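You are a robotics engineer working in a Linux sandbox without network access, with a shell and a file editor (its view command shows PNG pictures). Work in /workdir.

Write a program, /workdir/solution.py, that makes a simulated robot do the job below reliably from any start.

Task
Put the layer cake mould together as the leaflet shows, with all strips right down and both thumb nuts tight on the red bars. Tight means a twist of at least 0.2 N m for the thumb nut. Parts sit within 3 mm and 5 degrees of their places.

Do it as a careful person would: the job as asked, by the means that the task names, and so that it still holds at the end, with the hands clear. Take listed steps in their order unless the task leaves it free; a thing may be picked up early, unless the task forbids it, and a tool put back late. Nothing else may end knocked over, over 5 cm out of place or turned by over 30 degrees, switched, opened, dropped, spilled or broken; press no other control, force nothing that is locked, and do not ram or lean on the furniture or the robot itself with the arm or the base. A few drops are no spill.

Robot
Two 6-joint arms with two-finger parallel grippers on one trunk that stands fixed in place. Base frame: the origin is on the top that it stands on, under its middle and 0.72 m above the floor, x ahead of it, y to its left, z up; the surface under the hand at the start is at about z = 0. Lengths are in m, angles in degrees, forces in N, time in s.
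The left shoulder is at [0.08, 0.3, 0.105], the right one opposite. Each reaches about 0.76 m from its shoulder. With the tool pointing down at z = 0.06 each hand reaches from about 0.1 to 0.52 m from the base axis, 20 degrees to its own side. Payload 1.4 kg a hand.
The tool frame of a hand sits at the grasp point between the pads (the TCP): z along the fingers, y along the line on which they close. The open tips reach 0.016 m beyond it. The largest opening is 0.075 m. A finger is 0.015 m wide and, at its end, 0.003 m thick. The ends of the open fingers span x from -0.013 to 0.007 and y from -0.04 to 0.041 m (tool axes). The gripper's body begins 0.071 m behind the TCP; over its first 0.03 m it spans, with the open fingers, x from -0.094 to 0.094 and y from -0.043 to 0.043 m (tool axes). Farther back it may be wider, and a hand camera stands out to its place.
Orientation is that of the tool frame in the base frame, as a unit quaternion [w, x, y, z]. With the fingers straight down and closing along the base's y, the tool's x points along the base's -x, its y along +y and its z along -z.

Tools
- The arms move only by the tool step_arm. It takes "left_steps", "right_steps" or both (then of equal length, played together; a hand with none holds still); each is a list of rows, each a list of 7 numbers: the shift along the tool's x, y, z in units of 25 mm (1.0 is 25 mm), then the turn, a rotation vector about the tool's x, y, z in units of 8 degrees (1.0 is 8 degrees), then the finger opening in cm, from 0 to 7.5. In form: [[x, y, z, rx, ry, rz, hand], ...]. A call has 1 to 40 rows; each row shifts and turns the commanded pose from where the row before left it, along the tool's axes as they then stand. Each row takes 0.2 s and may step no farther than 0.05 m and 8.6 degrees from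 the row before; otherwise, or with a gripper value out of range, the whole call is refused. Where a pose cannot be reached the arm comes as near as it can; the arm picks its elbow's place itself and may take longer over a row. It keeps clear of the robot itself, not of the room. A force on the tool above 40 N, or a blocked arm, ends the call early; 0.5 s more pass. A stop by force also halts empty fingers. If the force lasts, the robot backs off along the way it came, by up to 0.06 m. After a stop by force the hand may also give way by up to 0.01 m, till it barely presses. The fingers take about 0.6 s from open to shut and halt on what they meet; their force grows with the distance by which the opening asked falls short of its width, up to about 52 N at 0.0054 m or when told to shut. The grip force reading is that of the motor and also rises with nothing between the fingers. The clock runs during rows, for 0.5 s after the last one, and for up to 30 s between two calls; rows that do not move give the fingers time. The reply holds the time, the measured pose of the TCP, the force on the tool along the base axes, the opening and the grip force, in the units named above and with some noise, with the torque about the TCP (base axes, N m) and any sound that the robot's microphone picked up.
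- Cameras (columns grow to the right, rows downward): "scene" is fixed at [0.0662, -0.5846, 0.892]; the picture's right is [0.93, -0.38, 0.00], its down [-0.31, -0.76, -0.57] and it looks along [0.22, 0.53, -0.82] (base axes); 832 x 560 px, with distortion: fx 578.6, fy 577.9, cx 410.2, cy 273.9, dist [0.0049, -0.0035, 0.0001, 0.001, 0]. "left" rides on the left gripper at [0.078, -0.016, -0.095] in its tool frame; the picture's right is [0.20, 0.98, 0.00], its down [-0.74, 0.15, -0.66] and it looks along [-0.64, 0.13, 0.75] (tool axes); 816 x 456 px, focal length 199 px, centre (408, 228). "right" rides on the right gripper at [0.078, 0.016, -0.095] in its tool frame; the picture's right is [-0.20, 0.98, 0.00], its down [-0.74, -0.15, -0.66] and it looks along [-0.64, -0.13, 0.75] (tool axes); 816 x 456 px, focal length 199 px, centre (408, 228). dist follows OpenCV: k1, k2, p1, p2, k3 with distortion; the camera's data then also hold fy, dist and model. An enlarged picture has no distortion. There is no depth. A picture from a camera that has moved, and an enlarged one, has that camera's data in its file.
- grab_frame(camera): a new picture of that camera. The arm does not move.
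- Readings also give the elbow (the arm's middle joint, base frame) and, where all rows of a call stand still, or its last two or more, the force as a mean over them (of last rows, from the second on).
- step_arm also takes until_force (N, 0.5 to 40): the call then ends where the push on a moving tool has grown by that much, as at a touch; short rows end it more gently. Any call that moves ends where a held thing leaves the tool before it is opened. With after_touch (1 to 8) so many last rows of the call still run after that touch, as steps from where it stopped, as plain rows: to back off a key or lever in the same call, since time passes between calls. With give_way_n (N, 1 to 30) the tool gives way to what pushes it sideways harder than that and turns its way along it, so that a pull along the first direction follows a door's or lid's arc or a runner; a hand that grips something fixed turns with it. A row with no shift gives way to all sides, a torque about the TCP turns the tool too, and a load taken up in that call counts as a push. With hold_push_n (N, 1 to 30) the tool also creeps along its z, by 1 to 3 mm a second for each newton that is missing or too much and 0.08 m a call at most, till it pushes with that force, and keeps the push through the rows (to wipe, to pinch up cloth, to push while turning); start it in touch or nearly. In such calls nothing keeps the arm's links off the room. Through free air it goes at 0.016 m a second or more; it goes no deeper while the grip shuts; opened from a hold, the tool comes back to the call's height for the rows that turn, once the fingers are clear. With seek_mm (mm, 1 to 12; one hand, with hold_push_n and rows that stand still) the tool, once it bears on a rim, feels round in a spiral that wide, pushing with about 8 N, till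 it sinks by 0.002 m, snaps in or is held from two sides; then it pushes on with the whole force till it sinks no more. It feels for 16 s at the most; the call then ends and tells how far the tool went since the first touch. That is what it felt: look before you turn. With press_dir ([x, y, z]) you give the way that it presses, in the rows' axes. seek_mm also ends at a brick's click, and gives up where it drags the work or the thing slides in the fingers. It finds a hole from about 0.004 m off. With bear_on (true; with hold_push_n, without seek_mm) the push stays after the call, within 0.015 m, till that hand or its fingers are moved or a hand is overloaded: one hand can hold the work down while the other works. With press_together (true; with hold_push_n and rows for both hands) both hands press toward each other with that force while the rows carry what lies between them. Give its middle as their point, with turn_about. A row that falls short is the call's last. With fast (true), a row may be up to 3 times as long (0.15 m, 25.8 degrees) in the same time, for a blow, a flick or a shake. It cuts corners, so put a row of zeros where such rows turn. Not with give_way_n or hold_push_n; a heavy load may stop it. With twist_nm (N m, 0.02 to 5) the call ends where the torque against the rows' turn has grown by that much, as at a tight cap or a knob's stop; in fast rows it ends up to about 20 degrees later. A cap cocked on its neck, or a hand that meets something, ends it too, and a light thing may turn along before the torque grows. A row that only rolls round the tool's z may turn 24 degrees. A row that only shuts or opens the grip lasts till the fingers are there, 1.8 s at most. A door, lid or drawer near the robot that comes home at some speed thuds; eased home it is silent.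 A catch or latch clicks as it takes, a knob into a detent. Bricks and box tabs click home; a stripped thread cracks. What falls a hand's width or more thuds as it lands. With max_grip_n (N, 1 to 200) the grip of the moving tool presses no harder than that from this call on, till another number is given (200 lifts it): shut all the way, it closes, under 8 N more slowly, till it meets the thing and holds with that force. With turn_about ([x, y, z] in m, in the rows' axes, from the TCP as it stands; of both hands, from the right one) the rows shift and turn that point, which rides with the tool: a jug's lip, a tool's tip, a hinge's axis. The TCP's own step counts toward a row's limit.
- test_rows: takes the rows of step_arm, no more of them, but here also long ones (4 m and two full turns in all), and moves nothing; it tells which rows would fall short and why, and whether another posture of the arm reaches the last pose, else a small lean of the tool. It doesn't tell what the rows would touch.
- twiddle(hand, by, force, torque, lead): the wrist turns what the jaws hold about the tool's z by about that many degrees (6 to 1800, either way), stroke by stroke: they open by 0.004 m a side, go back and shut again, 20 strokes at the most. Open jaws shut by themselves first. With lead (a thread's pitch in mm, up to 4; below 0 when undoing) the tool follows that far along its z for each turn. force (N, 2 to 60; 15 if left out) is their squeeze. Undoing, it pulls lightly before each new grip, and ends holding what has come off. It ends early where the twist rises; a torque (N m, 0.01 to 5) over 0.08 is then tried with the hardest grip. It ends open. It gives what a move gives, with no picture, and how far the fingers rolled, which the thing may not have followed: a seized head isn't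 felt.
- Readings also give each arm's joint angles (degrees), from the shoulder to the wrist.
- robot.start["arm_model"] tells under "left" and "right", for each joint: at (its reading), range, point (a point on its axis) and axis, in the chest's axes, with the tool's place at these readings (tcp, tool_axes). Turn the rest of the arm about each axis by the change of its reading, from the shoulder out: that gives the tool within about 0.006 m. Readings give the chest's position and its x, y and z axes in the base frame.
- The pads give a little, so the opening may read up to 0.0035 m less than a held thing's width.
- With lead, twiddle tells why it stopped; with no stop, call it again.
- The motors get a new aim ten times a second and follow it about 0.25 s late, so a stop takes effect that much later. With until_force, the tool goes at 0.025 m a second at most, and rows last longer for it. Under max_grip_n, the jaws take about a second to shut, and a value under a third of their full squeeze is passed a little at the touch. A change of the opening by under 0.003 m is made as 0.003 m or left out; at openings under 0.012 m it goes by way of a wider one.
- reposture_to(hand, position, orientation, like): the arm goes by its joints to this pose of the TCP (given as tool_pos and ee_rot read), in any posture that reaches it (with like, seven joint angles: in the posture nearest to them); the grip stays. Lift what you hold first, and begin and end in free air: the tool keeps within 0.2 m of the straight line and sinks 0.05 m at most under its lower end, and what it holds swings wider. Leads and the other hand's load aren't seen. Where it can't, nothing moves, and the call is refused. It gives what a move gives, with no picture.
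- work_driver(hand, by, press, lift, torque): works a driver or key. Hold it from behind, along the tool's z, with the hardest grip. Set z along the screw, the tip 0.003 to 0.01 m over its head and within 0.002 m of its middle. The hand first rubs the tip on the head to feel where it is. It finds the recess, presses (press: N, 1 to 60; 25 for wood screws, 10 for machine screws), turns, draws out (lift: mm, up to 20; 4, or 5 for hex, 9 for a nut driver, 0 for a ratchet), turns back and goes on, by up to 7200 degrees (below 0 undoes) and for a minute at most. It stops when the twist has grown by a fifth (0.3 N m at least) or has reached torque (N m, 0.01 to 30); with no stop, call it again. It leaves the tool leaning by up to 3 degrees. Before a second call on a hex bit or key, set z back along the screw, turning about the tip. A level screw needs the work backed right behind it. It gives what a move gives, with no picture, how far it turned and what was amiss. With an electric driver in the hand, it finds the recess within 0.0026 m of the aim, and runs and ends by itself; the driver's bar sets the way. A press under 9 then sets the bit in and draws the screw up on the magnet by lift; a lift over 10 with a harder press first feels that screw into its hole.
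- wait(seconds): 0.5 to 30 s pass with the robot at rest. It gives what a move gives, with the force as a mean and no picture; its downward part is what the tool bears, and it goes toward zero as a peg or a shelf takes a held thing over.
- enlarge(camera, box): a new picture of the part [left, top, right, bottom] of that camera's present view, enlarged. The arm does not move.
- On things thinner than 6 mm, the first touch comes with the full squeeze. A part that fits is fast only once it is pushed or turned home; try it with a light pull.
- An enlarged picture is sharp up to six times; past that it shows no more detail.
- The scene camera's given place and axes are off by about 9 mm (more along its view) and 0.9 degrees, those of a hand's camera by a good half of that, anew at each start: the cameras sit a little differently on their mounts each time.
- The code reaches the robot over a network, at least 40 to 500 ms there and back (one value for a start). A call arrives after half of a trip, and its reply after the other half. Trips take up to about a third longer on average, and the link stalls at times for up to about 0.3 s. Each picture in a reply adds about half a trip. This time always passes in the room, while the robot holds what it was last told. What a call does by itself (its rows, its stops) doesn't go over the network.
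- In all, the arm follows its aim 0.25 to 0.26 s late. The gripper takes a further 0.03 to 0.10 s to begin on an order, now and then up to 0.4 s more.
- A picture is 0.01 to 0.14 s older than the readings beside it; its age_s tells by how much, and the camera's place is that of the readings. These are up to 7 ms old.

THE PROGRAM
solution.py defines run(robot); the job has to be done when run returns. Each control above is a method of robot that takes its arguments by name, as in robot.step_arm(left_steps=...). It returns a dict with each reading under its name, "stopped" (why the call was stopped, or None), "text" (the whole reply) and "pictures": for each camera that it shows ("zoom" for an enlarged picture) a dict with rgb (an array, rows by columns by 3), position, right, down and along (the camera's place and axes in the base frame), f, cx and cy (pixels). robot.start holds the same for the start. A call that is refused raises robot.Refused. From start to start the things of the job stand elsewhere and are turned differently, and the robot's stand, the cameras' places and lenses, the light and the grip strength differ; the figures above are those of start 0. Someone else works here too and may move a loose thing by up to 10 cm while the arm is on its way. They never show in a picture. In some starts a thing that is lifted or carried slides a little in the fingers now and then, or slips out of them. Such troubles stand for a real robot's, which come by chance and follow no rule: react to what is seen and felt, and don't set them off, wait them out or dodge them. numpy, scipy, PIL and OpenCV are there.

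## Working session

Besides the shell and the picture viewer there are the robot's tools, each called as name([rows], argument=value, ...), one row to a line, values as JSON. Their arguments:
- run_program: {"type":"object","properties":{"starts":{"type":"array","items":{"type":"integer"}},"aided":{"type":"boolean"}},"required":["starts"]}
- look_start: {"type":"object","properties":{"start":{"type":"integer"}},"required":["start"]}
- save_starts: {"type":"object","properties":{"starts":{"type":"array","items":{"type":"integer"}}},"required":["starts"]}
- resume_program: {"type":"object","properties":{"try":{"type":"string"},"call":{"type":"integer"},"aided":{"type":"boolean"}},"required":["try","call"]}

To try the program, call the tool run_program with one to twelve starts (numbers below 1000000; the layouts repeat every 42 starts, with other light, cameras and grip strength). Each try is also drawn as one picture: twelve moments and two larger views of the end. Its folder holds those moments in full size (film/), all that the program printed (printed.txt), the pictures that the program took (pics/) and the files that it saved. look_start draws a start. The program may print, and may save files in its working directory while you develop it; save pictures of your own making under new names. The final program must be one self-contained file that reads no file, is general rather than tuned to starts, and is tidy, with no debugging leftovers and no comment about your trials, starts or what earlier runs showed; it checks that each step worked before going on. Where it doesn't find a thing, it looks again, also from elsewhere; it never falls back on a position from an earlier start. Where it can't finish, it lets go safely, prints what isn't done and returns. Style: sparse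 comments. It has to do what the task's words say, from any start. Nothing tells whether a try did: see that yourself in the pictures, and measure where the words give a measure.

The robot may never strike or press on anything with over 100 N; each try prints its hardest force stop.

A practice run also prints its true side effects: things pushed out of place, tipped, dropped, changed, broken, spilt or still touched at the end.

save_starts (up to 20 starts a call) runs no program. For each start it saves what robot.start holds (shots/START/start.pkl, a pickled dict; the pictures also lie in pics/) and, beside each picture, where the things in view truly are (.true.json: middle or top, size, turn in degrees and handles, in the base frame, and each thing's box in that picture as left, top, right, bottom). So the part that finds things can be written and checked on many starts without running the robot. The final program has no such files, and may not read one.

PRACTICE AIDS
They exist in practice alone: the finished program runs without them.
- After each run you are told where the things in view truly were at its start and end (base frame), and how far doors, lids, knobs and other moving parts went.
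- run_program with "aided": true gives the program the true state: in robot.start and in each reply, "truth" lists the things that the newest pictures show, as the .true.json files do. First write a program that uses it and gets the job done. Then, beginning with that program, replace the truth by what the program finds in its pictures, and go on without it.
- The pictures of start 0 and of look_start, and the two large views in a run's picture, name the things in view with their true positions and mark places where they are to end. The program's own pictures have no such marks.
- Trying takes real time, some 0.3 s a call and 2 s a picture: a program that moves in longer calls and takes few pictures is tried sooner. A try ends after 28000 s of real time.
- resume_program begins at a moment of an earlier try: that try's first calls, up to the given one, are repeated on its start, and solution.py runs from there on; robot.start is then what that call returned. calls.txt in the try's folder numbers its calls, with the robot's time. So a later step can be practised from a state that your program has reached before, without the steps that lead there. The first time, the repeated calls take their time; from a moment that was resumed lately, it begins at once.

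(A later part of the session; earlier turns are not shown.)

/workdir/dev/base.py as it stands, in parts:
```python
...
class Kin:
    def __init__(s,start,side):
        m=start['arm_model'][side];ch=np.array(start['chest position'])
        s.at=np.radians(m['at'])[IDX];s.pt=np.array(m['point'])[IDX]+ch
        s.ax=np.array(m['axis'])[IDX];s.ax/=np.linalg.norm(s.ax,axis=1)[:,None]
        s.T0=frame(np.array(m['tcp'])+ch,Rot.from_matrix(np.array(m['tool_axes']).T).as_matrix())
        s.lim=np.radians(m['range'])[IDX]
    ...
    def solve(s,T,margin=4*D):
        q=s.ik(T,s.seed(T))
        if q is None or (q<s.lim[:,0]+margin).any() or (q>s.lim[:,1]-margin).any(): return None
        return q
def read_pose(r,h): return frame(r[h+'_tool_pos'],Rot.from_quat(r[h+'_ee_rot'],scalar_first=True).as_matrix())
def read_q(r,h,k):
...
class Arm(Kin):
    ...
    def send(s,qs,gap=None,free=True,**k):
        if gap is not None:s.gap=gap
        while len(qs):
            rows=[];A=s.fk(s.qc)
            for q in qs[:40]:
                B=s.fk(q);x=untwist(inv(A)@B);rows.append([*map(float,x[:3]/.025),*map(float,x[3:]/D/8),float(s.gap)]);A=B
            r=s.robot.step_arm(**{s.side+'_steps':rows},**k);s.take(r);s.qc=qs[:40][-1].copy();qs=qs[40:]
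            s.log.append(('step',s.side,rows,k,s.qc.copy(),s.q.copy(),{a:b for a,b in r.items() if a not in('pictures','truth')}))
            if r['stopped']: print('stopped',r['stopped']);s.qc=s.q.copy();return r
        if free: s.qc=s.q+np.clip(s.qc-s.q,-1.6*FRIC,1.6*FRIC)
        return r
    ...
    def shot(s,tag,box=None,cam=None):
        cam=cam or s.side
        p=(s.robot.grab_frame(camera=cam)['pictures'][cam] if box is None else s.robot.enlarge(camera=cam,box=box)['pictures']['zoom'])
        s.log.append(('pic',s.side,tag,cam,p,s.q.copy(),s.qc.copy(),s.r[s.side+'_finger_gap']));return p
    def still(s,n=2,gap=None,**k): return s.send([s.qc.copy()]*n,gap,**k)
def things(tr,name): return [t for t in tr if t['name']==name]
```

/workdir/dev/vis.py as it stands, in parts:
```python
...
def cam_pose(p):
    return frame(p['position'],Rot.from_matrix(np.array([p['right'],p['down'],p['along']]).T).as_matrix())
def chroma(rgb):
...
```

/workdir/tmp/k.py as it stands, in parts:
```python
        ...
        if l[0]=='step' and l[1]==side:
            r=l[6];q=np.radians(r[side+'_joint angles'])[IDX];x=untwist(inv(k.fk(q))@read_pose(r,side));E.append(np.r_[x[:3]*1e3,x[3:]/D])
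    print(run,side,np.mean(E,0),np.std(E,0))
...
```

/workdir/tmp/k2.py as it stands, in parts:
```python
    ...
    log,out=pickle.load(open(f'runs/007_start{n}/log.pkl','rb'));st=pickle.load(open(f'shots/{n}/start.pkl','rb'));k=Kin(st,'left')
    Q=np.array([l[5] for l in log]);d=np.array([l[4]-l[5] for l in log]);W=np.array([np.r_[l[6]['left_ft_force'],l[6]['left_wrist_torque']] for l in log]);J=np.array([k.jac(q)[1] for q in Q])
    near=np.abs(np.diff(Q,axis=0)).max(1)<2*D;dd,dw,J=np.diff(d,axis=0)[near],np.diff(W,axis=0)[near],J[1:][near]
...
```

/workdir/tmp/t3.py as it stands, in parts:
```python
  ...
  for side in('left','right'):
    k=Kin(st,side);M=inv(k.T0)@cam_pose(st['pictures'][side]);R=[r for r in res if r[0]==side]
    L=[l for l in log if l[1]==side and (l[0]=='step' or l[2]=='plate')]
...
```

```bash
mkdir -p /workdir/dev/parts && cd /workdir/dev/parts && cat > a_geometry.py <<'E'
"""Puts the layer cake mould together: long strips, cross strips, clamp bars, thumb nuts.

One Kalman filter holds the errors of the arms, the cameras and the things. Each picture
updates it by fitting the edges of the things' shapes. Lengths are in mm and angles in
radians, except in calls to the robot.
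"""
import cv2
import numpy as np
from numpy.linalg import inv, norm, solve
from scipy.spatial.transform import Rotation

DEG = np.pi / 180
TABLE, PALE, WOOD, BRASS, GREEN, RED, DARK, OTHER = range(8)


class Trouble(Exception):
    """A step did not work."""


# Geometry

def rotation(vector):
    vector = np.array(vector, float)
    matrices = Rotation.from_rotvec(vector.reshape(-1, 3)).as_matrix()
    return matrices.reshape(vector.shape + (3,))


def rotvec(matrix):
    vectors = Rotation.from_matrix(matrix.reshape(-1, 3, 3)).as_rotvec()
    return vectors.reshape(matrix.shape[:-1])


def pose(place=(0, 0, 0), axes=np.eye(3)):
    T = np.zeros(np.broadcast_shapes(np.shape(place)[:-1], axes.shape[:-2]) + (4, 4))
    T[..., :3, :3], T[..., :3, 3], T[..., 3, 3] = axes, place, 1
    return T


def upright(x=0, y=0, z=0, yaw=0):
    x, y, z, yaw = np.broadcast_arrays(x, y, z, yaw)
    return pose(np.stack([x, y, z], -1), rotation(yaw[..., None] * (0, 0, 1)))


def twist(x):
    return pose(x[..., :3], rotation(x[..., 3:]))


def untwist(T):
    return np.concatenate([T[..., :3, 3], rotvec(T[..., :3, :3])], -1)


def mapped(T, points):
    return points @ T[..., :3, :3].swapaxes(-1, -2) + T[..., None, :3, 3]


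def adjoint(T):
    R = T[:3, :3]
    return np.block([[R, np.cross(T[:3, 3], R.T).T], [0 * R, R]])


def spread(*mm_and_degrees):
    return np.array(mm_and_degrees) * np.repeat([1, DEG], 3)


def grid(*axes):
    return np.stack(np.meshgrid(*axes, indexing="ij"), -1).reshape(-1, len(axes)).astype(float)


def circle(radius, z, count):
    angle = np.arange(count) * 2 * np.pi / count
    return np.c_[radius * np.cos(angle), radius * np.sin(angle), np.full(count, z)]


def border(x, y, z, count=12):
    along = np.linspace(-1, 1, count)
    return np.vstack([grid(x * along, (-y, y), z), grid((-x, x), y * along, z)])


E
cat > b_shapes.py <<'E'
# Shapes

class Shape:
    """Edges to fit, boxes that hide and block, and patches whose colours tell the thing."""

    def __init__(self, name, height, *colours):
        self.name, self.height, self.colours = name, height, colours
        self.points, self.tangents = np.zeros((2, 0, 3))
        self.boxes = np.zeros((0, 2, 3))
        self.rods, self.patches = [], []

    def edge(self, a, b, step=3.0):
        a, run = np.array(a, float), np.subtract(b, a)
        count = max(1, round(norm(run) / step))
        shares = np.arange(1, count + 1)[:, None] / (count + 1)
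        self.points = np.vstack([self.points, a + shares * run])
        self.tangents = np.vstack([self.tangents, np.tile(run / norm(run), (count, 1))])

    def rim(self, x0, x1, y0, y1, z, end_step=3.0):
        for x, y in ((x0, y0), (x1, y1)):
            self.edge((x0, y, z), (x1, y, z))
            self.edge((x, y0, z), (x, y1, z), end_step)

    def ring(self, radius, z, count):
        self.points = np.vstack([self.points, circle(radius, z, count)])
        self.tangents = np.vstack([self.tangents, np.cross((0, 0, 1), circle(1, 0, count))])

    def box(self, x0, x1, y0, y1, z0, z1):
        self.boxes = np.concatenate([self.boxes, [[(x0, y0, z0), (x1, y1, z1)]]])

    def patch(self, points, worth):
        self.patches.append((points, np.array([worth.get(c, 0.0) for c in range(OTHER + 1)])))

    def on_table(self, inside, around, others=None):
        self.patch(inside, {TABLE: -1, **dict.fromkeys(self.colours, 1), **(others or {})})
        self.patch(around, {TABLE: 1, **dict.fromkeys(self.colours, -1)})

    def edges_from(self, eye):
        """All edge points and tangents, with the outlines of the rods as seen from eye."""
        points, tangents = [self.points], [self.tangents]
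        for x, radius, z0, z1 in self.rods:
            dx, dy = eye[0] - x, eye[1]
            if np.hypot(dx, dy) > 2 * radius:
                opening = np.arccos(radius / np.hypot(dx, dy))
                for angle in np.arctan2(dy, dx) + np.array([opening, -opening]):
                    points.append(grid(x + radius * np.cos(angle), radius * np.sin(angle),
                                       np.arange(z0, z1, 2)))
                    tangents.append(0 * points[-1] + (0, 0, 1))
        return np.vstack(points), np.vstack(tangents)


GROOVES, NOTCHES, STUDS = (-67.5, -22.5, 22.5, 67.5), (-56, 0, 56), (-88, 88)
LONG_SLOTS, CROSS_SLOTS = (-60, -20, 20, 60), (-40, 0, 40)
SLOT_FLOOR, RACK_TOP, GROOVE_FLOOR, DECK, STUD_TOP = 9, 21, 10, 13, 77


def plate_shape():
    shape = Shape("base plate", DECK, PALE)
    shape.rim(-115, 115, -90, 90, DECK)
    shape.box(-115, 115, -90, 90, 3, DECK)
    for y in GROOVES:
        shape.rim(-104.5, 104.5, y - 4.3, y + 4.3, DECK, 1.5)
    for x in STUDS:
        shape.rods.append((x, 4, DECK + 3, STUD_TOP - 3))
        shape.box(x - 2.7, x + 2.7, -2.7, 2.7, DECK, STUD_TOP)
    shape.on_table(np.vstack([border(110, 85, DECK), border(60, 45, DECK, 6)]),
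                   border(123, 98, 7, 16), {WOOD: -1})
    return shape


def rack_shape(name, x, y, strips, strangers):
    shape = Shape(name, RACK_TOP, WOOD, BRASS)
    shape.rim(-x, x, -y, y, RACK_TOP)
    shape.box(-x, x, -y, y, 0, RACK_TOP)
    for corner in grid((-x, x), (-y, y)):
        shape.edge((*corner, 2), (*corner, RACK_TOP))
    shape.on_table(np.vstack([border(x - 5, y - 5, RACK_TOP), border(x / 2, y / 2, RACK_TOP, 6)]),
                   border(x + 10, y + 10, 10, 16), {strips: 0.7, strangers: -1})
    return shape


def long_strip_shape():
    shape = Shape("long strip", 44, PALE)
    shape.box(-102, 102, -2.5, 2.5, 0, 24)
    for a, b in np.reshape([-102, *np.add.outer(NOTCHES, (-3, 3)).flat, 102], (-1, 2)):
        shape.box(a, b, -2.5, 2.5, 24, 42)
        shape.box(a + 2, b - 2, -2.5, 2.5, 42, 44)
        for x, y in ((a, -2.5), (b, 2.5)):
            shape.edge((a + 2, y, 44), (b - 2, y, 44))
            shape.edge((x, -2.5, 42), (x, 2.5, 42), 1.5)
        for x, y in grid((a, b), (-2.5, 2.5)):
            shape.edge((x, y, 0 if abs(x) == 102 else 24), (x, y, 42), 2)
    for y in (-2.5, 2.5):
        shape.edge((-102, y, 0), (102, y, 0))
    return shape


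def cross_strip_shape():
    shape = Shape("cross strip", 40, GREEN)
    shape.box(-83, 83, -2.5, 2.5, 20, 40)
    shape.rim(-83, 83, -2.5, 2.5, 40, 1)
    for a, b in np.reshape([-83, *np.add.outer(GROOVES, (-3, 3)).flat, 83], (-1, 2)):
        shape.box(a, b, -2.5, 2.5, 0, 20)
        for y in (-2.5, 2.5):
            shape.edge((a + 2, y, 0), (b - 2, y, 0))
        for x, y in grid((a, b), (-2.5, 2.5)):
            shape.edge((x, y, 2), (x, y, 40 if abs(x) == 83 else 20), 2)
    return shape


def bar_shape():
    shape = Shape("clamp bar", 16, RED)
    shape.rim(-80, 80, -11, 11, 16, 1.5)
    shape.ring(4.6, 16, 20)
    shape.box(-80, 80, -11, 11, 6, 16)
    for side in (-1, 1):
        shape.box(*sorted((side * 70.5, side * 80)), -11, 11, 0, 6)
        shape.edge((-70, side * 11, 6), (70, side * 11, 6))
        shape.edge((side * 80, -11, 0), (side * 80, 11, 0), 2)
    for corner in grid((-80, 80), (-11, 11)):
        shape.edge((*corner, 0), (*corner, 16), 2)
    shape.on_table(border(77, 8, 13), border(88, 19, 10))
    return shape


def nut_shape():
    shape = Shape("thumb nut", 16, BRASS, WOOD)
    shape.ring(14.5, 15.5, 48)
    shape.ring(4.1, 16, 24)
    shape.ring(14.5, 5, 48)
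    shape.rods.append((0, 14.7, 6, 15))
    for x, y in ((10, 10), (13.4, 5), (5, 13.4)):
        shape.box(-x, x, -y, y, 5, 15.4)
    shape.on_table(np.vstack([circle(12, 13, 16), circle(12, 8, 8)]), circle(24, 10, 24))
    return shape


def leaflet_shape():
    """Its origin is the middle of its front foot, and it leans back along x."""
    shape = Shape("leaflet", 0, PALE)
    for z in range(0, 265, 53):
        shape.box(z / 2, 193, -210, 210, z, z + 53)
    sheet = grid(0, np.linspace(-200, 200, 16), (8, 40, 120, 250))
    sheet[:, 0] = sheet[:, 2] / 2
    shape.on_table(sheet, np.vstack([grid((-10, -25), np.linspace(-200, 200, 16), 0),
                                     grid((0, 5, 10), (-230, -220, 220, 230), 0)]))
    return shape


def finger_shape(side):
    shape = Shape("finger", 0, DARK)
    corners = FINGER * (1, side, 1)
    for a, b, step in ((0, 1, 4), (1, 2, 3), (3, 4, 1), (4, 5, 3), (5, 6, 3)):
        shape.edge(corners[a], corners[b], step)
    return shape


# A finger's corners in the tool frame, with y counted outward from its pad.
FINGER = np.array([(-51.5, 2.2, -36.8), (-6.9, -0.4, 13), (4, 0.2, 15.5), (6, -0.2, 13.6),
                   (6, 2.5, 14.5), (5.9, 7.4, -12.6), (5.9, 18.5, -39), (4.7, 24.7, -60),
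                   (6.3, 2.9, -53.5), (2, 26, -67), (-55, 3, -60), (-50, 22, -60)])
PLATE, BAR, NUT, LEAFLET = plate_shape(), bar_shape(), nut_shape(), leaflet_shape()
LONG, CROSS = long_strip_shape(), cross_strip_shape()
LONG_RACK = rack_shape("long strip holder", 113, 77, PALE, GREEN)
CROSS_RACK = rack_shape("cross strip holder", 94, 57, GREEN, PALE)


E
cat > c_belief.py <<'E'
# Belief

class Belief:
    """The joint covariance of the errors of all frames."""

    def __init__(self):
        self.frames, self.cov = [], np.zeros((0, 0))

    def save(self):
        return self.cov.copy(), [frame.value for frame in self.frames]

    def restore(self, saved):
        self.cov = saved[0].copy()
        for frame, value in zip(self.frames, saved[1]):
            frame.value = value

    def shift(self, errors):
        for frame in self.frames:
            frame.nudge(errors[frame.span])

    def measure(self, H, errors, sigmas):
        """Takes in that H times the state's error was found to be errors."""
        gain = solve(H @ self.cov @ H.T + np.diag(np.square(sigmas)), H @ self.cov).T
        self.shift(gain @ errors)
        self.cov = self.cov - gain @ H @ self.cov
        self.cov = (self.cov + self.cov.T) / 2


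class Frame:
    """An uncertain pose within a parent frame, or within the world."""

    def __init__(self, belief, value, sigmas, parent=None):
        self.belief, self.value, self.parent = belief, value, parent
        self.span = slice(len(belief.cov), len(belief.cov) + len(sigmas))
        belief.frames.append(self)
        belief.cov = np.pad(belief.cov, (0, len(sigmas)))
        self.loosen(sigmas)

    def world(self):
        return self.parent.world() @ self.value if self.parent else self.value

    def seen_from(self, other):
        return inv(other.world()) @ self.world()

    def freedoms(self):
        return adjoint(self.world())

    def jacobian(self):
        J = self.parent.jacobian() if self.parent else np.zeros((6, len(self.belief.cov)))
        J[:, self.span] = self.freedoms()
        return J

    def jacobian_from(self, other):
        """How the state's errors move this frame against the other, in this frame's axes."""
        return adjoint(inv(self.world())) @ (self.jacobian() - (other.jacobian() if other else 0))

    def doubt_from(self, other):
        H = self.jacobian_from(other)
        return H @ self.belief.cov @ H.T

    def nudge(self, errors):
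        if errors.any():
            self.value = self.value @ twist(errors)

    def loosen(self, sigmas):
        self.belief.cov[self.span, self.span] += np.diag(np.square(sigmas))

    def reset(self, value, sigmas, keep=0.0):
        self.value = value
        self.belief.cov[self.span] *= keep
        self.belief.cov[:, self.span] *= keep
        self.loosen(sigmas * np.sqrt(1 - keep ** 2))

    def attach(self, parent):
        change = np.eye(len(self.belief.cov))
        change[self.span] = self.jacobian_from(parent)
        self.belief.cov = change @ self.belief.cov @ change.T
        self.value, self.parent = self.seen_from(parent) if parent else self.world(), parent


class Body(Frame):
    """A thing; its value is None while its place is unknown."""

    def __init__(self, belief, shape, value=None, sigmas=np.zeros(6), parent=None):
        super().__init__(belief, value, sigmas, parent)
        self.shape = shape

    def known(self):
        return self.value is not None and (not isinstance(self.parent, Body) or self.parent.known())


E
cat > d_vision.py <<'E'
# Vision

def camera_pose(picture):
    axes = np.array([picture["right"], picture["down"], picture["along"]]).T
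    return pose(1000 * np.array(picture["position"]), rotation(rotvec(axes)))


def log_colours(rgb):
    logs = np.log(cv2.GaussianBlur(rgb.astype(np.float32), (0, 0), 0.7) + 6)
    return logs[..., 0] - logs[..., 1], logs[..., 2] - logs[..., 1], logs.mean(2)


def table_tone(rgb):
    """The colour of the blue table top, by which a camera's cast is taken out."""
    red, blue, light = log_colours(rgb)
    tone, least = np.array([-0.25, 0.13, np.log(110)]), 0.1
    for _ in range(3):
        table = (blue - red > least) & (blue > -0.05) & (light > np.log(45))
        if table.mean() > 0.02:
            tone = np.array([np.median(channel[table]) for channel in (red, blue, light)])
            least = tone[1] - tone[0] - 0.1
    return tone


class Camera(Frame):
    def __init__(self, belief, name, picture, value, sigmas, parent=None):
        super().__init__(belief, value, sigmas, parent)
        self.name, self.nominal, self.tone = name, value, table_tone(picture["rgb"])


class View:
    """A picture without distortion, with a colour label for each pixel."""

    def __init__(self, camera, picture):
        self.camera, self.f = camera, float(picture["f"])
        self.centre = np.array([picture["cx"], picture["cy"]]) - 0.5
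        rgb = np.ascontiguousarray(picture["rgb"])
        if "dist" in picture:
            lens, ideal = (np.c_[np.diag([self.f, fy, 0])[:, :2], [*self.centre, 1]]
                           for fy in (picture["fy"], self.f))
            rgb = cv2.undistort(rgb, lens, np.array(picture["dist"], float), None, ideal)
        self.image = rgb.astype(np.float32)
        self.size = np.array(rgb.shape[1::-1])
        self.hidden = np.zeros(rgb.shape[:2], np.uint8)
        red, blue, light = (channel - tone for channel, tone in zip(log_colours(rgb), camera.tone))
        red, blue = red - 0.27, blue + 0.14
        rules = {RED: (red > 0.55) & (blue > -1.2 * red),
                 GREEN: (red < -0.22) & (blue < -0.25),
                 BRASS: (red > 0) & (blue < -1.3),
                 WOOD: (red > 0.05) & (blue < -0.4),
                 DARK: (light < -1.5) | ((light < -0.62) & (blue - red < 0.2)
                                         & (abs(red) < 0.25) & (blue > -0.4)),
                 TABLE: (blue - red > 0.17) & (blue > -0.08),
                 PALE: (abs(red) < 0.2) & (blue > -0.35) & (blue < 0.15)}
        self.label = np.select(list(rules.values()), list(rules), OTHER).astype(np.uint8)

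    def pixels(self, points):
        return points[..., :2] / np.maximum(points[..., 2:], 1e-3) * self.f + self.centre

    def lookup(self, layer, pixels, outside):
        index = np.rint(np.clip(pixels, -1, self.size)).astype(int) + 1
        return np.pad(layer, 1, constant_values=outside)[index[..., 1], index[..., 0]]

    def hide(self, points):
        """Masks the convex hull of these points of the world."""
        local = mapped(inv(self.camera.world()), points)
        if local[:, 2].min() > 5:
            hull = cv2.convexHull(np.rint(self.pixels(local)).astype(np.int32))
            for layer, mark in ((self.hidden, 1), (self.label, OTHER)):
                cv2.fillConvexPoly(layer, hull, mark)
                cv2.polylines(layer, [hull], True, mark, 1 + round(self.f / 70))

    def likeness(self, shape, poses):
        """How well the colours fit the shape at each of these poses; 2 is perfect."""
        local = inv(self.camera.world()) @ poses
        return sum(worth[self.lookup(self.label, self.pixels(mapped(local, points)), OTHER)].mean(-1)
                   for points, worth in shape.patches)

    def best_match(self, shape, start, cov, rng):
        """The likeliest twist of the pose start within cov, by the cross-entropy method."""
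        mean, least, prior = np.zeros(6), 0.002 * cov, inv(cov + 1e-12 * np.eye(6))
        for _ in range(9):
            trials = rng.multivariate_normal(mean, cov, 500, method="eigh")
            scores = self.likeness(shape, start @ twist(trials))
            scores -= 0.004 * (trials @ prior * trials).sum(1)
            best = trials[np.argsort(-scores)[:40]]
            cov = (best - mean).T @ (best - mean) / len(best) + least
            mean = best.mean(0)
        return mean

    def candidates(self, shape, rng):
        """The best poses for a shape anywhere on the table, with their likeness."""
        rows, columns = np.nonzero(np.isin(self.label, shape.colours))
        eye = self.camera.world()
        rays = np.c_[(np.c_[columns, rows] - self.centre) / self.f, 1 + 0 * rows] @ eye[:3, :3].T
        x, y, _ = (eye[:3, 3] + rays * (shape.height - eye[2, 3]) / np.minimum(rays[:, 2:], -1e-6)).T
        near = (x > 50) & (x < 750) & (abs(y) < 650)
        cells = np.unique(np.rint(np.c_[x, y][near] / 5), axis=0) * 5
        if not len(cells):
            return []
        x, y = cells[rng.integers(len(cells), size=min(6000, 30 * len(cells)))].T
        poses = upright(x, y, 0, rng.uniform(-np.pi, np.pi, len(x)))
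        scores, found = self.likeness(shape, poses), []
        while len(found) < 5 and scores.max() > 0.3:
            start = poses[scores.argmax()]
            scores[norm(poses[:, :3, 3] - start[:3, 3], axis=1) < 30] = 0
            cov = np.diag(spread(15, 15, 0, 0, 0, 15) ** 2)
            best = start @ twist(self.best_match(shape, start, cov, rng))
            found.append((self.likeness(shape, best), best))
        return sorted(found, key=lambda pair: -pair[0])


def occluded(eye, points, solids):
    hidden = np.zeros(len(points), bool)
    for shape, place in solids:
        local = mapped(inv(place), np.vstack([eye, points]))
        rays = (local[1:] - local[0])[:, None] + 1e-9
        faces = (shape.boxes + [[0.05], [-0.05]] - local[0]).swapaxes(0, 1)[:, None] / rays
        enter, leave = faces.min(0).max(2), faces.max(0).min(2)
        hidden |= ((enter < leave) & (enter < 1) & (leave > 0)).any(1)
    return hidden


class Outline:
    """The edge points of a body that a view should show, and the edges found near them."""

    def __init__(self, view, body, solids):
        self.view, self.body = view, body
        T = body.seen_from(view.camera)
        points, tangents = body.shape.edges_from(inv(T)[:3, 3])
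        local = mapped(T, points)
        pixels = view.pixels(local)
        shown = (view.lookup(view.hidden, pixels, 1) == 0) & (local[:, 2] > 20)
        shown &= ((pixels > 3) & (pixels < view.size - 4)).all(1)
        shown &= norm(np.cross(local, tangents @ T[:3, :3].T), axis=1) > 0.12 * norm(local, axis=1)
        shown[shown] = ~occluded(view.camera.world()[:3, 3], mapped(body.world(), points[shown]), solids)
        self.points, self.tangents = points[shown], tangents[shown]
        self.jacobian = body.jacobian_from(view.camera)

    def search(self, reach):
        view, T = self.view, self.body.seen_from(self.view.camera)
        self.pixels = view.pixels(mapped(T, self.points))
        along = view.pixels(mapped(T, self.points + 0.1 * self.tangents)) - self.pixels
        along = (along / norm(along, axis=1, keepdims=True))[:, None]
        self.normals = along[..., ::-1] * (-1, 1)
        steps = np.arange(-np.ceil(reach) - 2, np.ceil(reach) + 2.1, 0.5)
        line = self.pixels[:, None] + steps[:, None] * self.normals
        profile = sum(cv2.remap(view.image, (line + side * along).astype(np.float32), None,
                                cv2.INTER_LINEAR, borderMode=cv2.BORDER_REPLICATE)
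                      for side in (-1.2, 0, 1.2)) / 3
        slope = norm(profile[:, 3:] - profile[:, :-3], axis=2)
        light = norm(profile[:, 4:-1] + profile[:, 1:-4], axis=2) / 2
        before, peak, after = slope[:, :-2], slope[:, 1:-1], slope[:, 2:]
        bend = np.minimum(before - 2 * peak + after, -1e-6)
        self.offsets = steps[2:-3] + 0.25 + 0.25 * np.clip((before - after) / bend, -1, 1)
        self.strength = (peak > before) * (peak >= after) * np.clip((peak - 5) / (0.3 * light + 15), 0, 1)
        spots = self.pixels[:, None] + self.offsets[..., None] * self.normals
        sides = view.lookup(view.label, np.array([spots - 2 * self.normals, spots + 2 * self.normals]), OTHER)
        self.strength *= np.where(np.isin(sides, self.body.shape.colours).any(0), 1, 0.15)
        self.strength *= view.lookup(view.hidden, spots, 1) == 0

    def pull(self, sigma):
        """Information matrix and gradient for the body's pose; also sets its support."""
        T = self.body.seen_from(self.view.camera)
        local, normals = mapped(T, self.points), self.normals[:, 0]
        gaps = self.offsets - ((self.view.pixels(local) - self.pixels) * normals).sum(1)[:, None]
        shares = self.strength * np.exp(-0.5 * (gaps / sigma) ** 2)
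        total = shares.sum(1) + 1e-9
        self.weights = total / (total + 0.12)
        self.support = self.weights.mean()
        slopes = np.c_[normals, -(normals * local[:, :2]).sum(1) / local[:, 2]]
        slopes = slopes * self.view.f / local[:, 2:] @ T[:3, :3]
        J = np.c_[slopes, np.cross(self.points, slopes)]
        weighted = J.T * self.weights / (3 * sigma ** 2)
        information, gradient = weighted @ J, weighted @ ((shares * gaps).sum(1) / total)
        damping = np.eye(6) + information * spread(0.12, 0.12, 0.12, 0.05, 0.05, 0.03) ** 2
        return solve(damping, information), solve(damping, gradient)


def fit_edges(view, bodies, solids, blur):
    """Updates the belief so that the bodies' edges meet the view's; blur is the doubt in pixels."""
    belief, finest = view.camera.belief, 0.7
    prior, errors = belief.save(), np.zeros(len(belief.cov))
    sigmas = np.geomspace(blur, finest, max(2, int(np.log(blur / finest) / 0.4) + 2))
    for level, sigma in enumerate(sigmas):
        if level in (0, len(sigmas) - 2):
            places = [(body.shape, body.world()) for body in solids]
            outlines = [Outline(view, body, places) for body in bodies]
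            outlines = [outline for outline in outlines if len(outline.points) >= 15]
        for outline in outlines:
            outline.search(2.5 * sigma)
        for _ in range(4):
            information, gradient = np.zeros_like(belief.cov), np.zeros_like(errors)
            for outline in outlines:
                own_information, own_gradient = outline.pull(sigma)
                information += outline.jacobian.T @ own_information @ outline.jacobian
                gradient += outline.jacobian.T @ own_gradient
            cov = solve(np.eye(len(errors)) + prior[0] @ information, prior[0])
            errors += 1.3 * (cov @ (gradient + information @ errors) - errors)
            belief.restore(prior)
            belief.shift(errors)
    belief.cov = (cov + cov.T) / 2
    return {outline.body: outline for outline in outlines}


E
cat > e_arm.py <<'E'
# Arms

JOINTS = [0, 1, 3, 4, 5, 6]
FRICTION = np.array([0.25, 0.65, 0.6, 0.35, 0.4, 0.33]) * DEG   # lag at which a joint moves
STIFFNESS = np.array([80, 80, 80, 10, 10, 10]) * 1000.0         # N mm per radian
PLAY = spread(0.4, 0.4, 0.25, 0.06, 0.06, 0.08)                 # what the arm's model leaves over
PARKED = np.array([0, -25, 115, 75, 90, 0]) * DEG
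ROW = np.array([25, 25, 25, 8 * DEG, 8 * DEG, 8 * DEG])
# Spheres (x, y, z, radius) that fill the gripper's body and camera, in the tool frame.
GRIPPER = np.array([(-44, 0, -120, 48), (-70, 22, -95, 24), (-70, -22, -95, 24), (-20, 28, -93, 24),
                    (-20, -28, -93, 24), (30, 0, -125, 25), (72, 0, -110, 30)], float)


class Linkage(Frame):
    """An arm's joints; its value holds their offsets and their droop under gravity."""

    def __init__(self, belief, start, side):
        model = start["arm_model"][side]
        points = 1000 * np.array(model["point"])[JOINTS]
        self.stand = pose(1000 * np.array(start["chest position"]) + points[0])
        sigmas = np.array([3, 2, 2, 3, 1.5, 3.5, 0, 0.5, 0.6, 1.5, 0.5, 0]) * DEG
        super().__init__(belief, np.zeros(12), sigmas, Frame(belief, self.stand, spread(4, 4, 3, 0.9, 0.9, 0)))
        self.points, self.axes = points - points[0], np.array(model["axis"])[JOINTS]
        self.axes /= norm(self.axes, axis=1, keepdims=True)
        self.screws = np.zeros((6, 4, 4))
        self.screws[:, :3, :3] = np.cross(np.eye(3), self.axes[:, None])
        self.screws[:, :3, 3] = np.cross(self.points, self.axes)
        self.zero = np.array(model["at"])[JOINTS] * DEG
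        self.q = self.zero.copy()
        self.tip = pose(1000 * np.array(model["tcp"]) - points[0],
                        rotation(rotvec(np.array(model["tool_axes"]).T)))
        self.low, self.high = (np.array(model["range"])[JOINTS] + (5, -5)).T * DEG
        self.low[2] = 28 * DEG   # the elbow stays bent

    def chain(self, q, base):
        """The tool's pose, the joints' axes and the joints' points."""
        angles = (q - self.zero)[..., None, None]
        links = np.eye(4) + np.sin(angles) * self.screws + (1 - np.cos(angles)) * (self.screws @ self.screws)
        for i in range(6):
            base = links[..., i, :, :] = base @ links[..., i, :, :]
        axes = (links[..., :3, :3] @ self.axes[..., None])[..., 0]
        return base @ self.tip, axes, mapped(links, self.points[:, None])[..., 0, :]

    def as_read(self, q):
        return self.chain(q, self.stand)

    def levers(self, q):
        tool, axes, points = self.as_read(q)
        return np.cross(axes, points - mapped(tool, GRIPPER[:1, :3]))[..., 2] / 250

    def as_built(self, q):
        return self.chain(q + self.value[:6] + self.value[6:] * self.levers(q), self.parent.world())

    def world(self):
        key = (self.q.tobytes(), self.value.tobytes(), self.parent.value.tobytes())
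        if getattr(self, "memo", [None])[0] != key:
            self.memo = key, self.as_built(self.q)[0]
        return self.memo[1]

    def freedoms(self):
        _, axes, points = self.as_built(self.q)
        J = np.c_[np.cross(points, axes), axes].T
        return np.c_[J, J * self.levers(self.q)]

    def nudge(self, errors):
        self.value = self.value + errors

    def inverse(self, goals, q, chain, lever=150.0, slack=0.0):
        """Joint angles nearest to the goals, and the miss; lever weighs turns against shifts."""
        q = np.array(np.broadcast_to(q, goals.shape[:-2] + (6,)))
        low, high = self.low - slack, self.high + slack
        for _ in range(25):
            tool, axes, points = chain(q)
            miss = np.concatenate([goals[..., :3, 3] - tool[..., :3, 3],
                                   lever * rotvec(goals[..., :3, :3] @ inv(tool[..., :3, :3]))], -1)
            J = np.concatenate([np.cross(axes, tool[..., None, :3, 3] - points), lever * axes], -1)
            for _ in range(2):
                step = solve(J @ J.swapaxes(-1, -2) + 4 * np.eye(6), J @ miss[..., None])[..., 0]
                J = J * ~((q <= low) & (step < 0) | (q >= high) & (step > 0))[..., None]
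            if abs(step).max() < 1e-5:
                break
            q = np.clip(q + step / np.maximum(1, abs(step).max(-1, keepdims=True) / 0.4), low, high)
        return q, norm(miss, axis=-1)

    def guess(self, goals):
        """A posture from which the inverse finds the goals with the elbow up."""
        reach = goals[..., :3, 3] - self.stand[:3, 3]
        q = np.zeros(goals.shape[:-2] + (6,)) + np.array([0, 25, 75, 75, 90, 0]) * DEG
        q[..., 0] = np.arctan2(reach[..., 1], reach[..., 0]) * np.sign(self.axes[0, 2])
        tool, axes, _ = self.as_read(q)
        now, then = tool[..., :3, 1], goals[..., :3, 1]
        q[..., 5] = np.arctan2((np.cross(now, then) * axes[..., 5, :]).sum(-1), (now * then).sum(-1))
        return np.clip(q, self.low, self.high)


class Hand:
    """Moves one arm. The command runs ahead of the joints by their sag and their friction."""

    def __init__(self, robot, belief, side):
        self.robot, self.side = robot, side
        self.arm = Linkage(belief, robot.start, side)
        self.tool = Frame(belief, np.eye(4), PLAY, self.arm)
        picture = robot.start["pictures"][side]
        mount = inv(self.arm.stand @ self.arm.tip) @ camera_pose(picture)
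        self.camera = Camera(belief, side, picture, mount, spread(4, 3.5, 5, 0.3, 0.3, 0.3), self.tool)
        self.fingers = [Body(belief, finger_shape(sign), pose((0, 37.5 * sign, 0)), parent=self.tool)
                        for sign in (-1, 1)]
        self.held, self.opening = None, 75.0
        self.command, self.sag = self.arm.q.copy(), np.zeros(6)
        self.read(robot.start)

    def read(self, reply):
        self.gap = 1000 * reply[self.side + "_finger_gap"]
        self.force = np.array(reply[self.side + "_ft_force"])
        # The tool's place is read more finely than the angles.
        q = np.array(reply[self.side + "_joint angles"])[JOINTS] * DEG
        tool, axes, points = self.arm.as_read(q)
        J = np.cross(axes, tool[:3, 3] - points)
        miss = 1000 * np.array(reply[self.side + "_tool_pos"]) - tool[:3, 3]
        self.arrive(q + J @ solve(J.T @ J + 2e4 * np.eye(3), miss))

    def arrive(self, q):
        way = abs(q - self.arm.q).max()
        keep = np.exp(-np.sqrt(way / (5 * DEG)))
        self.tool.reset(twist(keep * untwist(self.tool.value)), PLAY, keep)
        self.arm.loosen(np.repeat([0.02 * DEG * np.sqrt(way), 0], 6))
        self.arm.q = q

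    def poses(self, q):
        return self.arm.as_built(q)[0] @ self.tool.value

    def angles(self, goals, q=None, **options):
        q = self.arm.guess(goals) if q is None else q
        return self.arm.inverse(goals @ inv(self.tool.value), q, self.arm.as_built, **options)

    def finger_points(self, opening):
        return [(FINGER + (0, opening / 2, 0)) * (1, side, 1) for side in (-1, 1)]

    def spheres(self, q):
        """Centres and radii of spheres that fill the arm and the gripper's body."""
        tool, _, points = self.arm.as_built(q)
        shares = np.linspace(0, 1, 6)[:, None]
        links = [points[..., [i], :] * (1 - shares) + points[..., [i + 1], :] * shares for i in (1, 2)]
        links += [points[..., 4:, :], mapped(tool, GRIPPER[:, :3])]
        return np.concatenate(links, -2), np.r_[np.full(14, 42), GRIPPER[:, 3]]

    def call(self, control, **arguments):
        reply = getattr(self.robot, control)(**arguments)
        self.read(reply)
        if reply["stopped"]:
            self.command = self.arm.q + self.sag
        return reply["stopped"]

    def send(self, commands, opening=None, **options):
        """Plays commanded joint angles, one to a row; returns why it stopped, if it did."""
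        self.opening = self.opening if opening is None else opening
        for first in range(0, len(commands), 40):
            batch = np.array([self.command, *commands[first:first + 40]])
            poses = self.arm.as_read(batch)[0]
            rows = np.insert(untwist(inv(poses[:-1]) @ poses[1:]) / ROW, 6, self.opening / 10, axis=1)
            self.command = batch[-1]
            stopped = self.call("step_arm", **{self.side + "_steps": rows.tolist()}, **options)
            if stopped:
                return stopped
        return None

    def paced(self, commands, pace):
        """The way through these commands, cut into rows of at most pace mm."""
        way = np.array([self.command, *commands])
        way = np.concatenate([np.linspace(a, b, 8) for a, b in zip(way, way[1:])])
        poses = self.arm.as_read(way)[0]
        steps = untwist(inv(poses[:-1]) @ poses[1:])
        rows = np.maximum(norm(steps[:, :3], axis=1) / pace, norm(steps[:, 3:], axis=1) / (7.5 * DEG))
        rows = np.r_[0, np.cumsum(rows + 1e-9)]
        marks = np.linspace(0, rows[-1], int(rows[-1]) + 2)[1:]
        return np.array([np.interp(marks, rows, joint) for joint in way.T]).T

    def leading(self, path):
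        """The commands under which the joints keep to the path despite their friction."""
        q, lead, commands = self.arm.q, self.command - self.sag - self.arm.q, []
        lead = np.clip(lead, -FRICTION, FRICTION)
        for target in path:
            lead = np.clip(lead + FRICTION * (target - q) / (0.1 * DEG), -FRICTION, FRICTION)
            commands.append(target + self.sag + lead)
            q = target
        return commands

    def follow(self, path, pace=25.0, opening=None, free=True, **options):
        stopped = self.send(self.paced(self.leading(path), pace), opening, **options)
        if stopped and free:
            raise Trouble(f"the {self.side} arm was stopped: {stopped}")
        if free:
            self.sag += np.clip(0.6 * (path[-1] - self.arm.q), -DEG, DEG)
        return stopped

    def straight(self, goal):
        """Joint angles along a straight line from here to the goal."""
        here = self.tool.world()
        way = untwist(inv(here) @ goal)
        shares = np.linspace(0, 1, 2 + int(norm(way[:3]) / 8 + norm(way[3:]) / (5 * DEG)))[1:, None]
        path, miss = self.angles(here @ twist(shares * way), self.arm.q, slack=2 * DEG)
        if miss.max() > 2:
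            raise Trouble(f"the {self.side} arm can't reach")
        return path

    def swing(self, q):
        """Goes through free air by the joints. This also tells the robot's own command anew."""
        command = self.leading([q])[0]
        goal = self.arm.as_read(command)[0]
        try:
            stopped = self.call("reposture_to", hand=self.side, position=(goal[:3, 3] / 1000).tolist(),
                                orientation=Rotation.from_matrix(goal[:3, :3]).as_quat(scalar_first=True).tolist(),
                                like=np.insert(command / DEG, 2, 0).tolist())
        except self.robot.Refused:
            self.follow([q])
            return
        if stopped:
            raise Trouble(f"the {self.side} arm was stopped: {stopped}")
        self.command = command
        self.sag += np.clip(0.8 * (q - self.arm.q), -3 * DEG, 3 * DEG)

    def settle(self, goal, tolerance):
        """Brings the tool to rest on the goal by fading shakes that free the joints' friction."""
        q = self.straight(goal)[-1]
        shakes = np.outer(np.arange(8, 1, -1) / 4 * (-1) ** np.arange(7), FRICTION * (1, 1, -1, 1, 1, 1))
        for _ in range(5):
            miss = untwist(inv(self.poses(q)) @ self.tool.world())
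            if norm(miss[:2]) + 0.3 * abs(miss[2]) + 50 * norm(miss[3:]) < tolerance:
                return
            stopped = self.send([*self.paced([q + self.sag], 10)[:-1], *(q + self.sag + shakes), q + self.sag])
            if stopped:
                raise Trouble(f"the {self.side} arm was stopped: {stopped}")
            self.sag += 0.7 * (q - self.arm.q)

    def bearing(self, forces, point):
        """How far the command must lead so that the tool exerts these forces at the point."""
        _, axes, points = self.arm.as_built(self.arm.q)
        return np.array(forces) @ np.cross(axes, point - points).T / STIFFNESS

    def grip(self, opening, **options):
        return self.send([self.command] * 3, opening, **options)


E
cat > /workdir/dev/build.sh <<'E'
#!/bin/sh
cd /workdir/dev; cat parts/*.py > core.py
E
chmod +x /workdir/dev/build.sh
```

```text
(no output)
```

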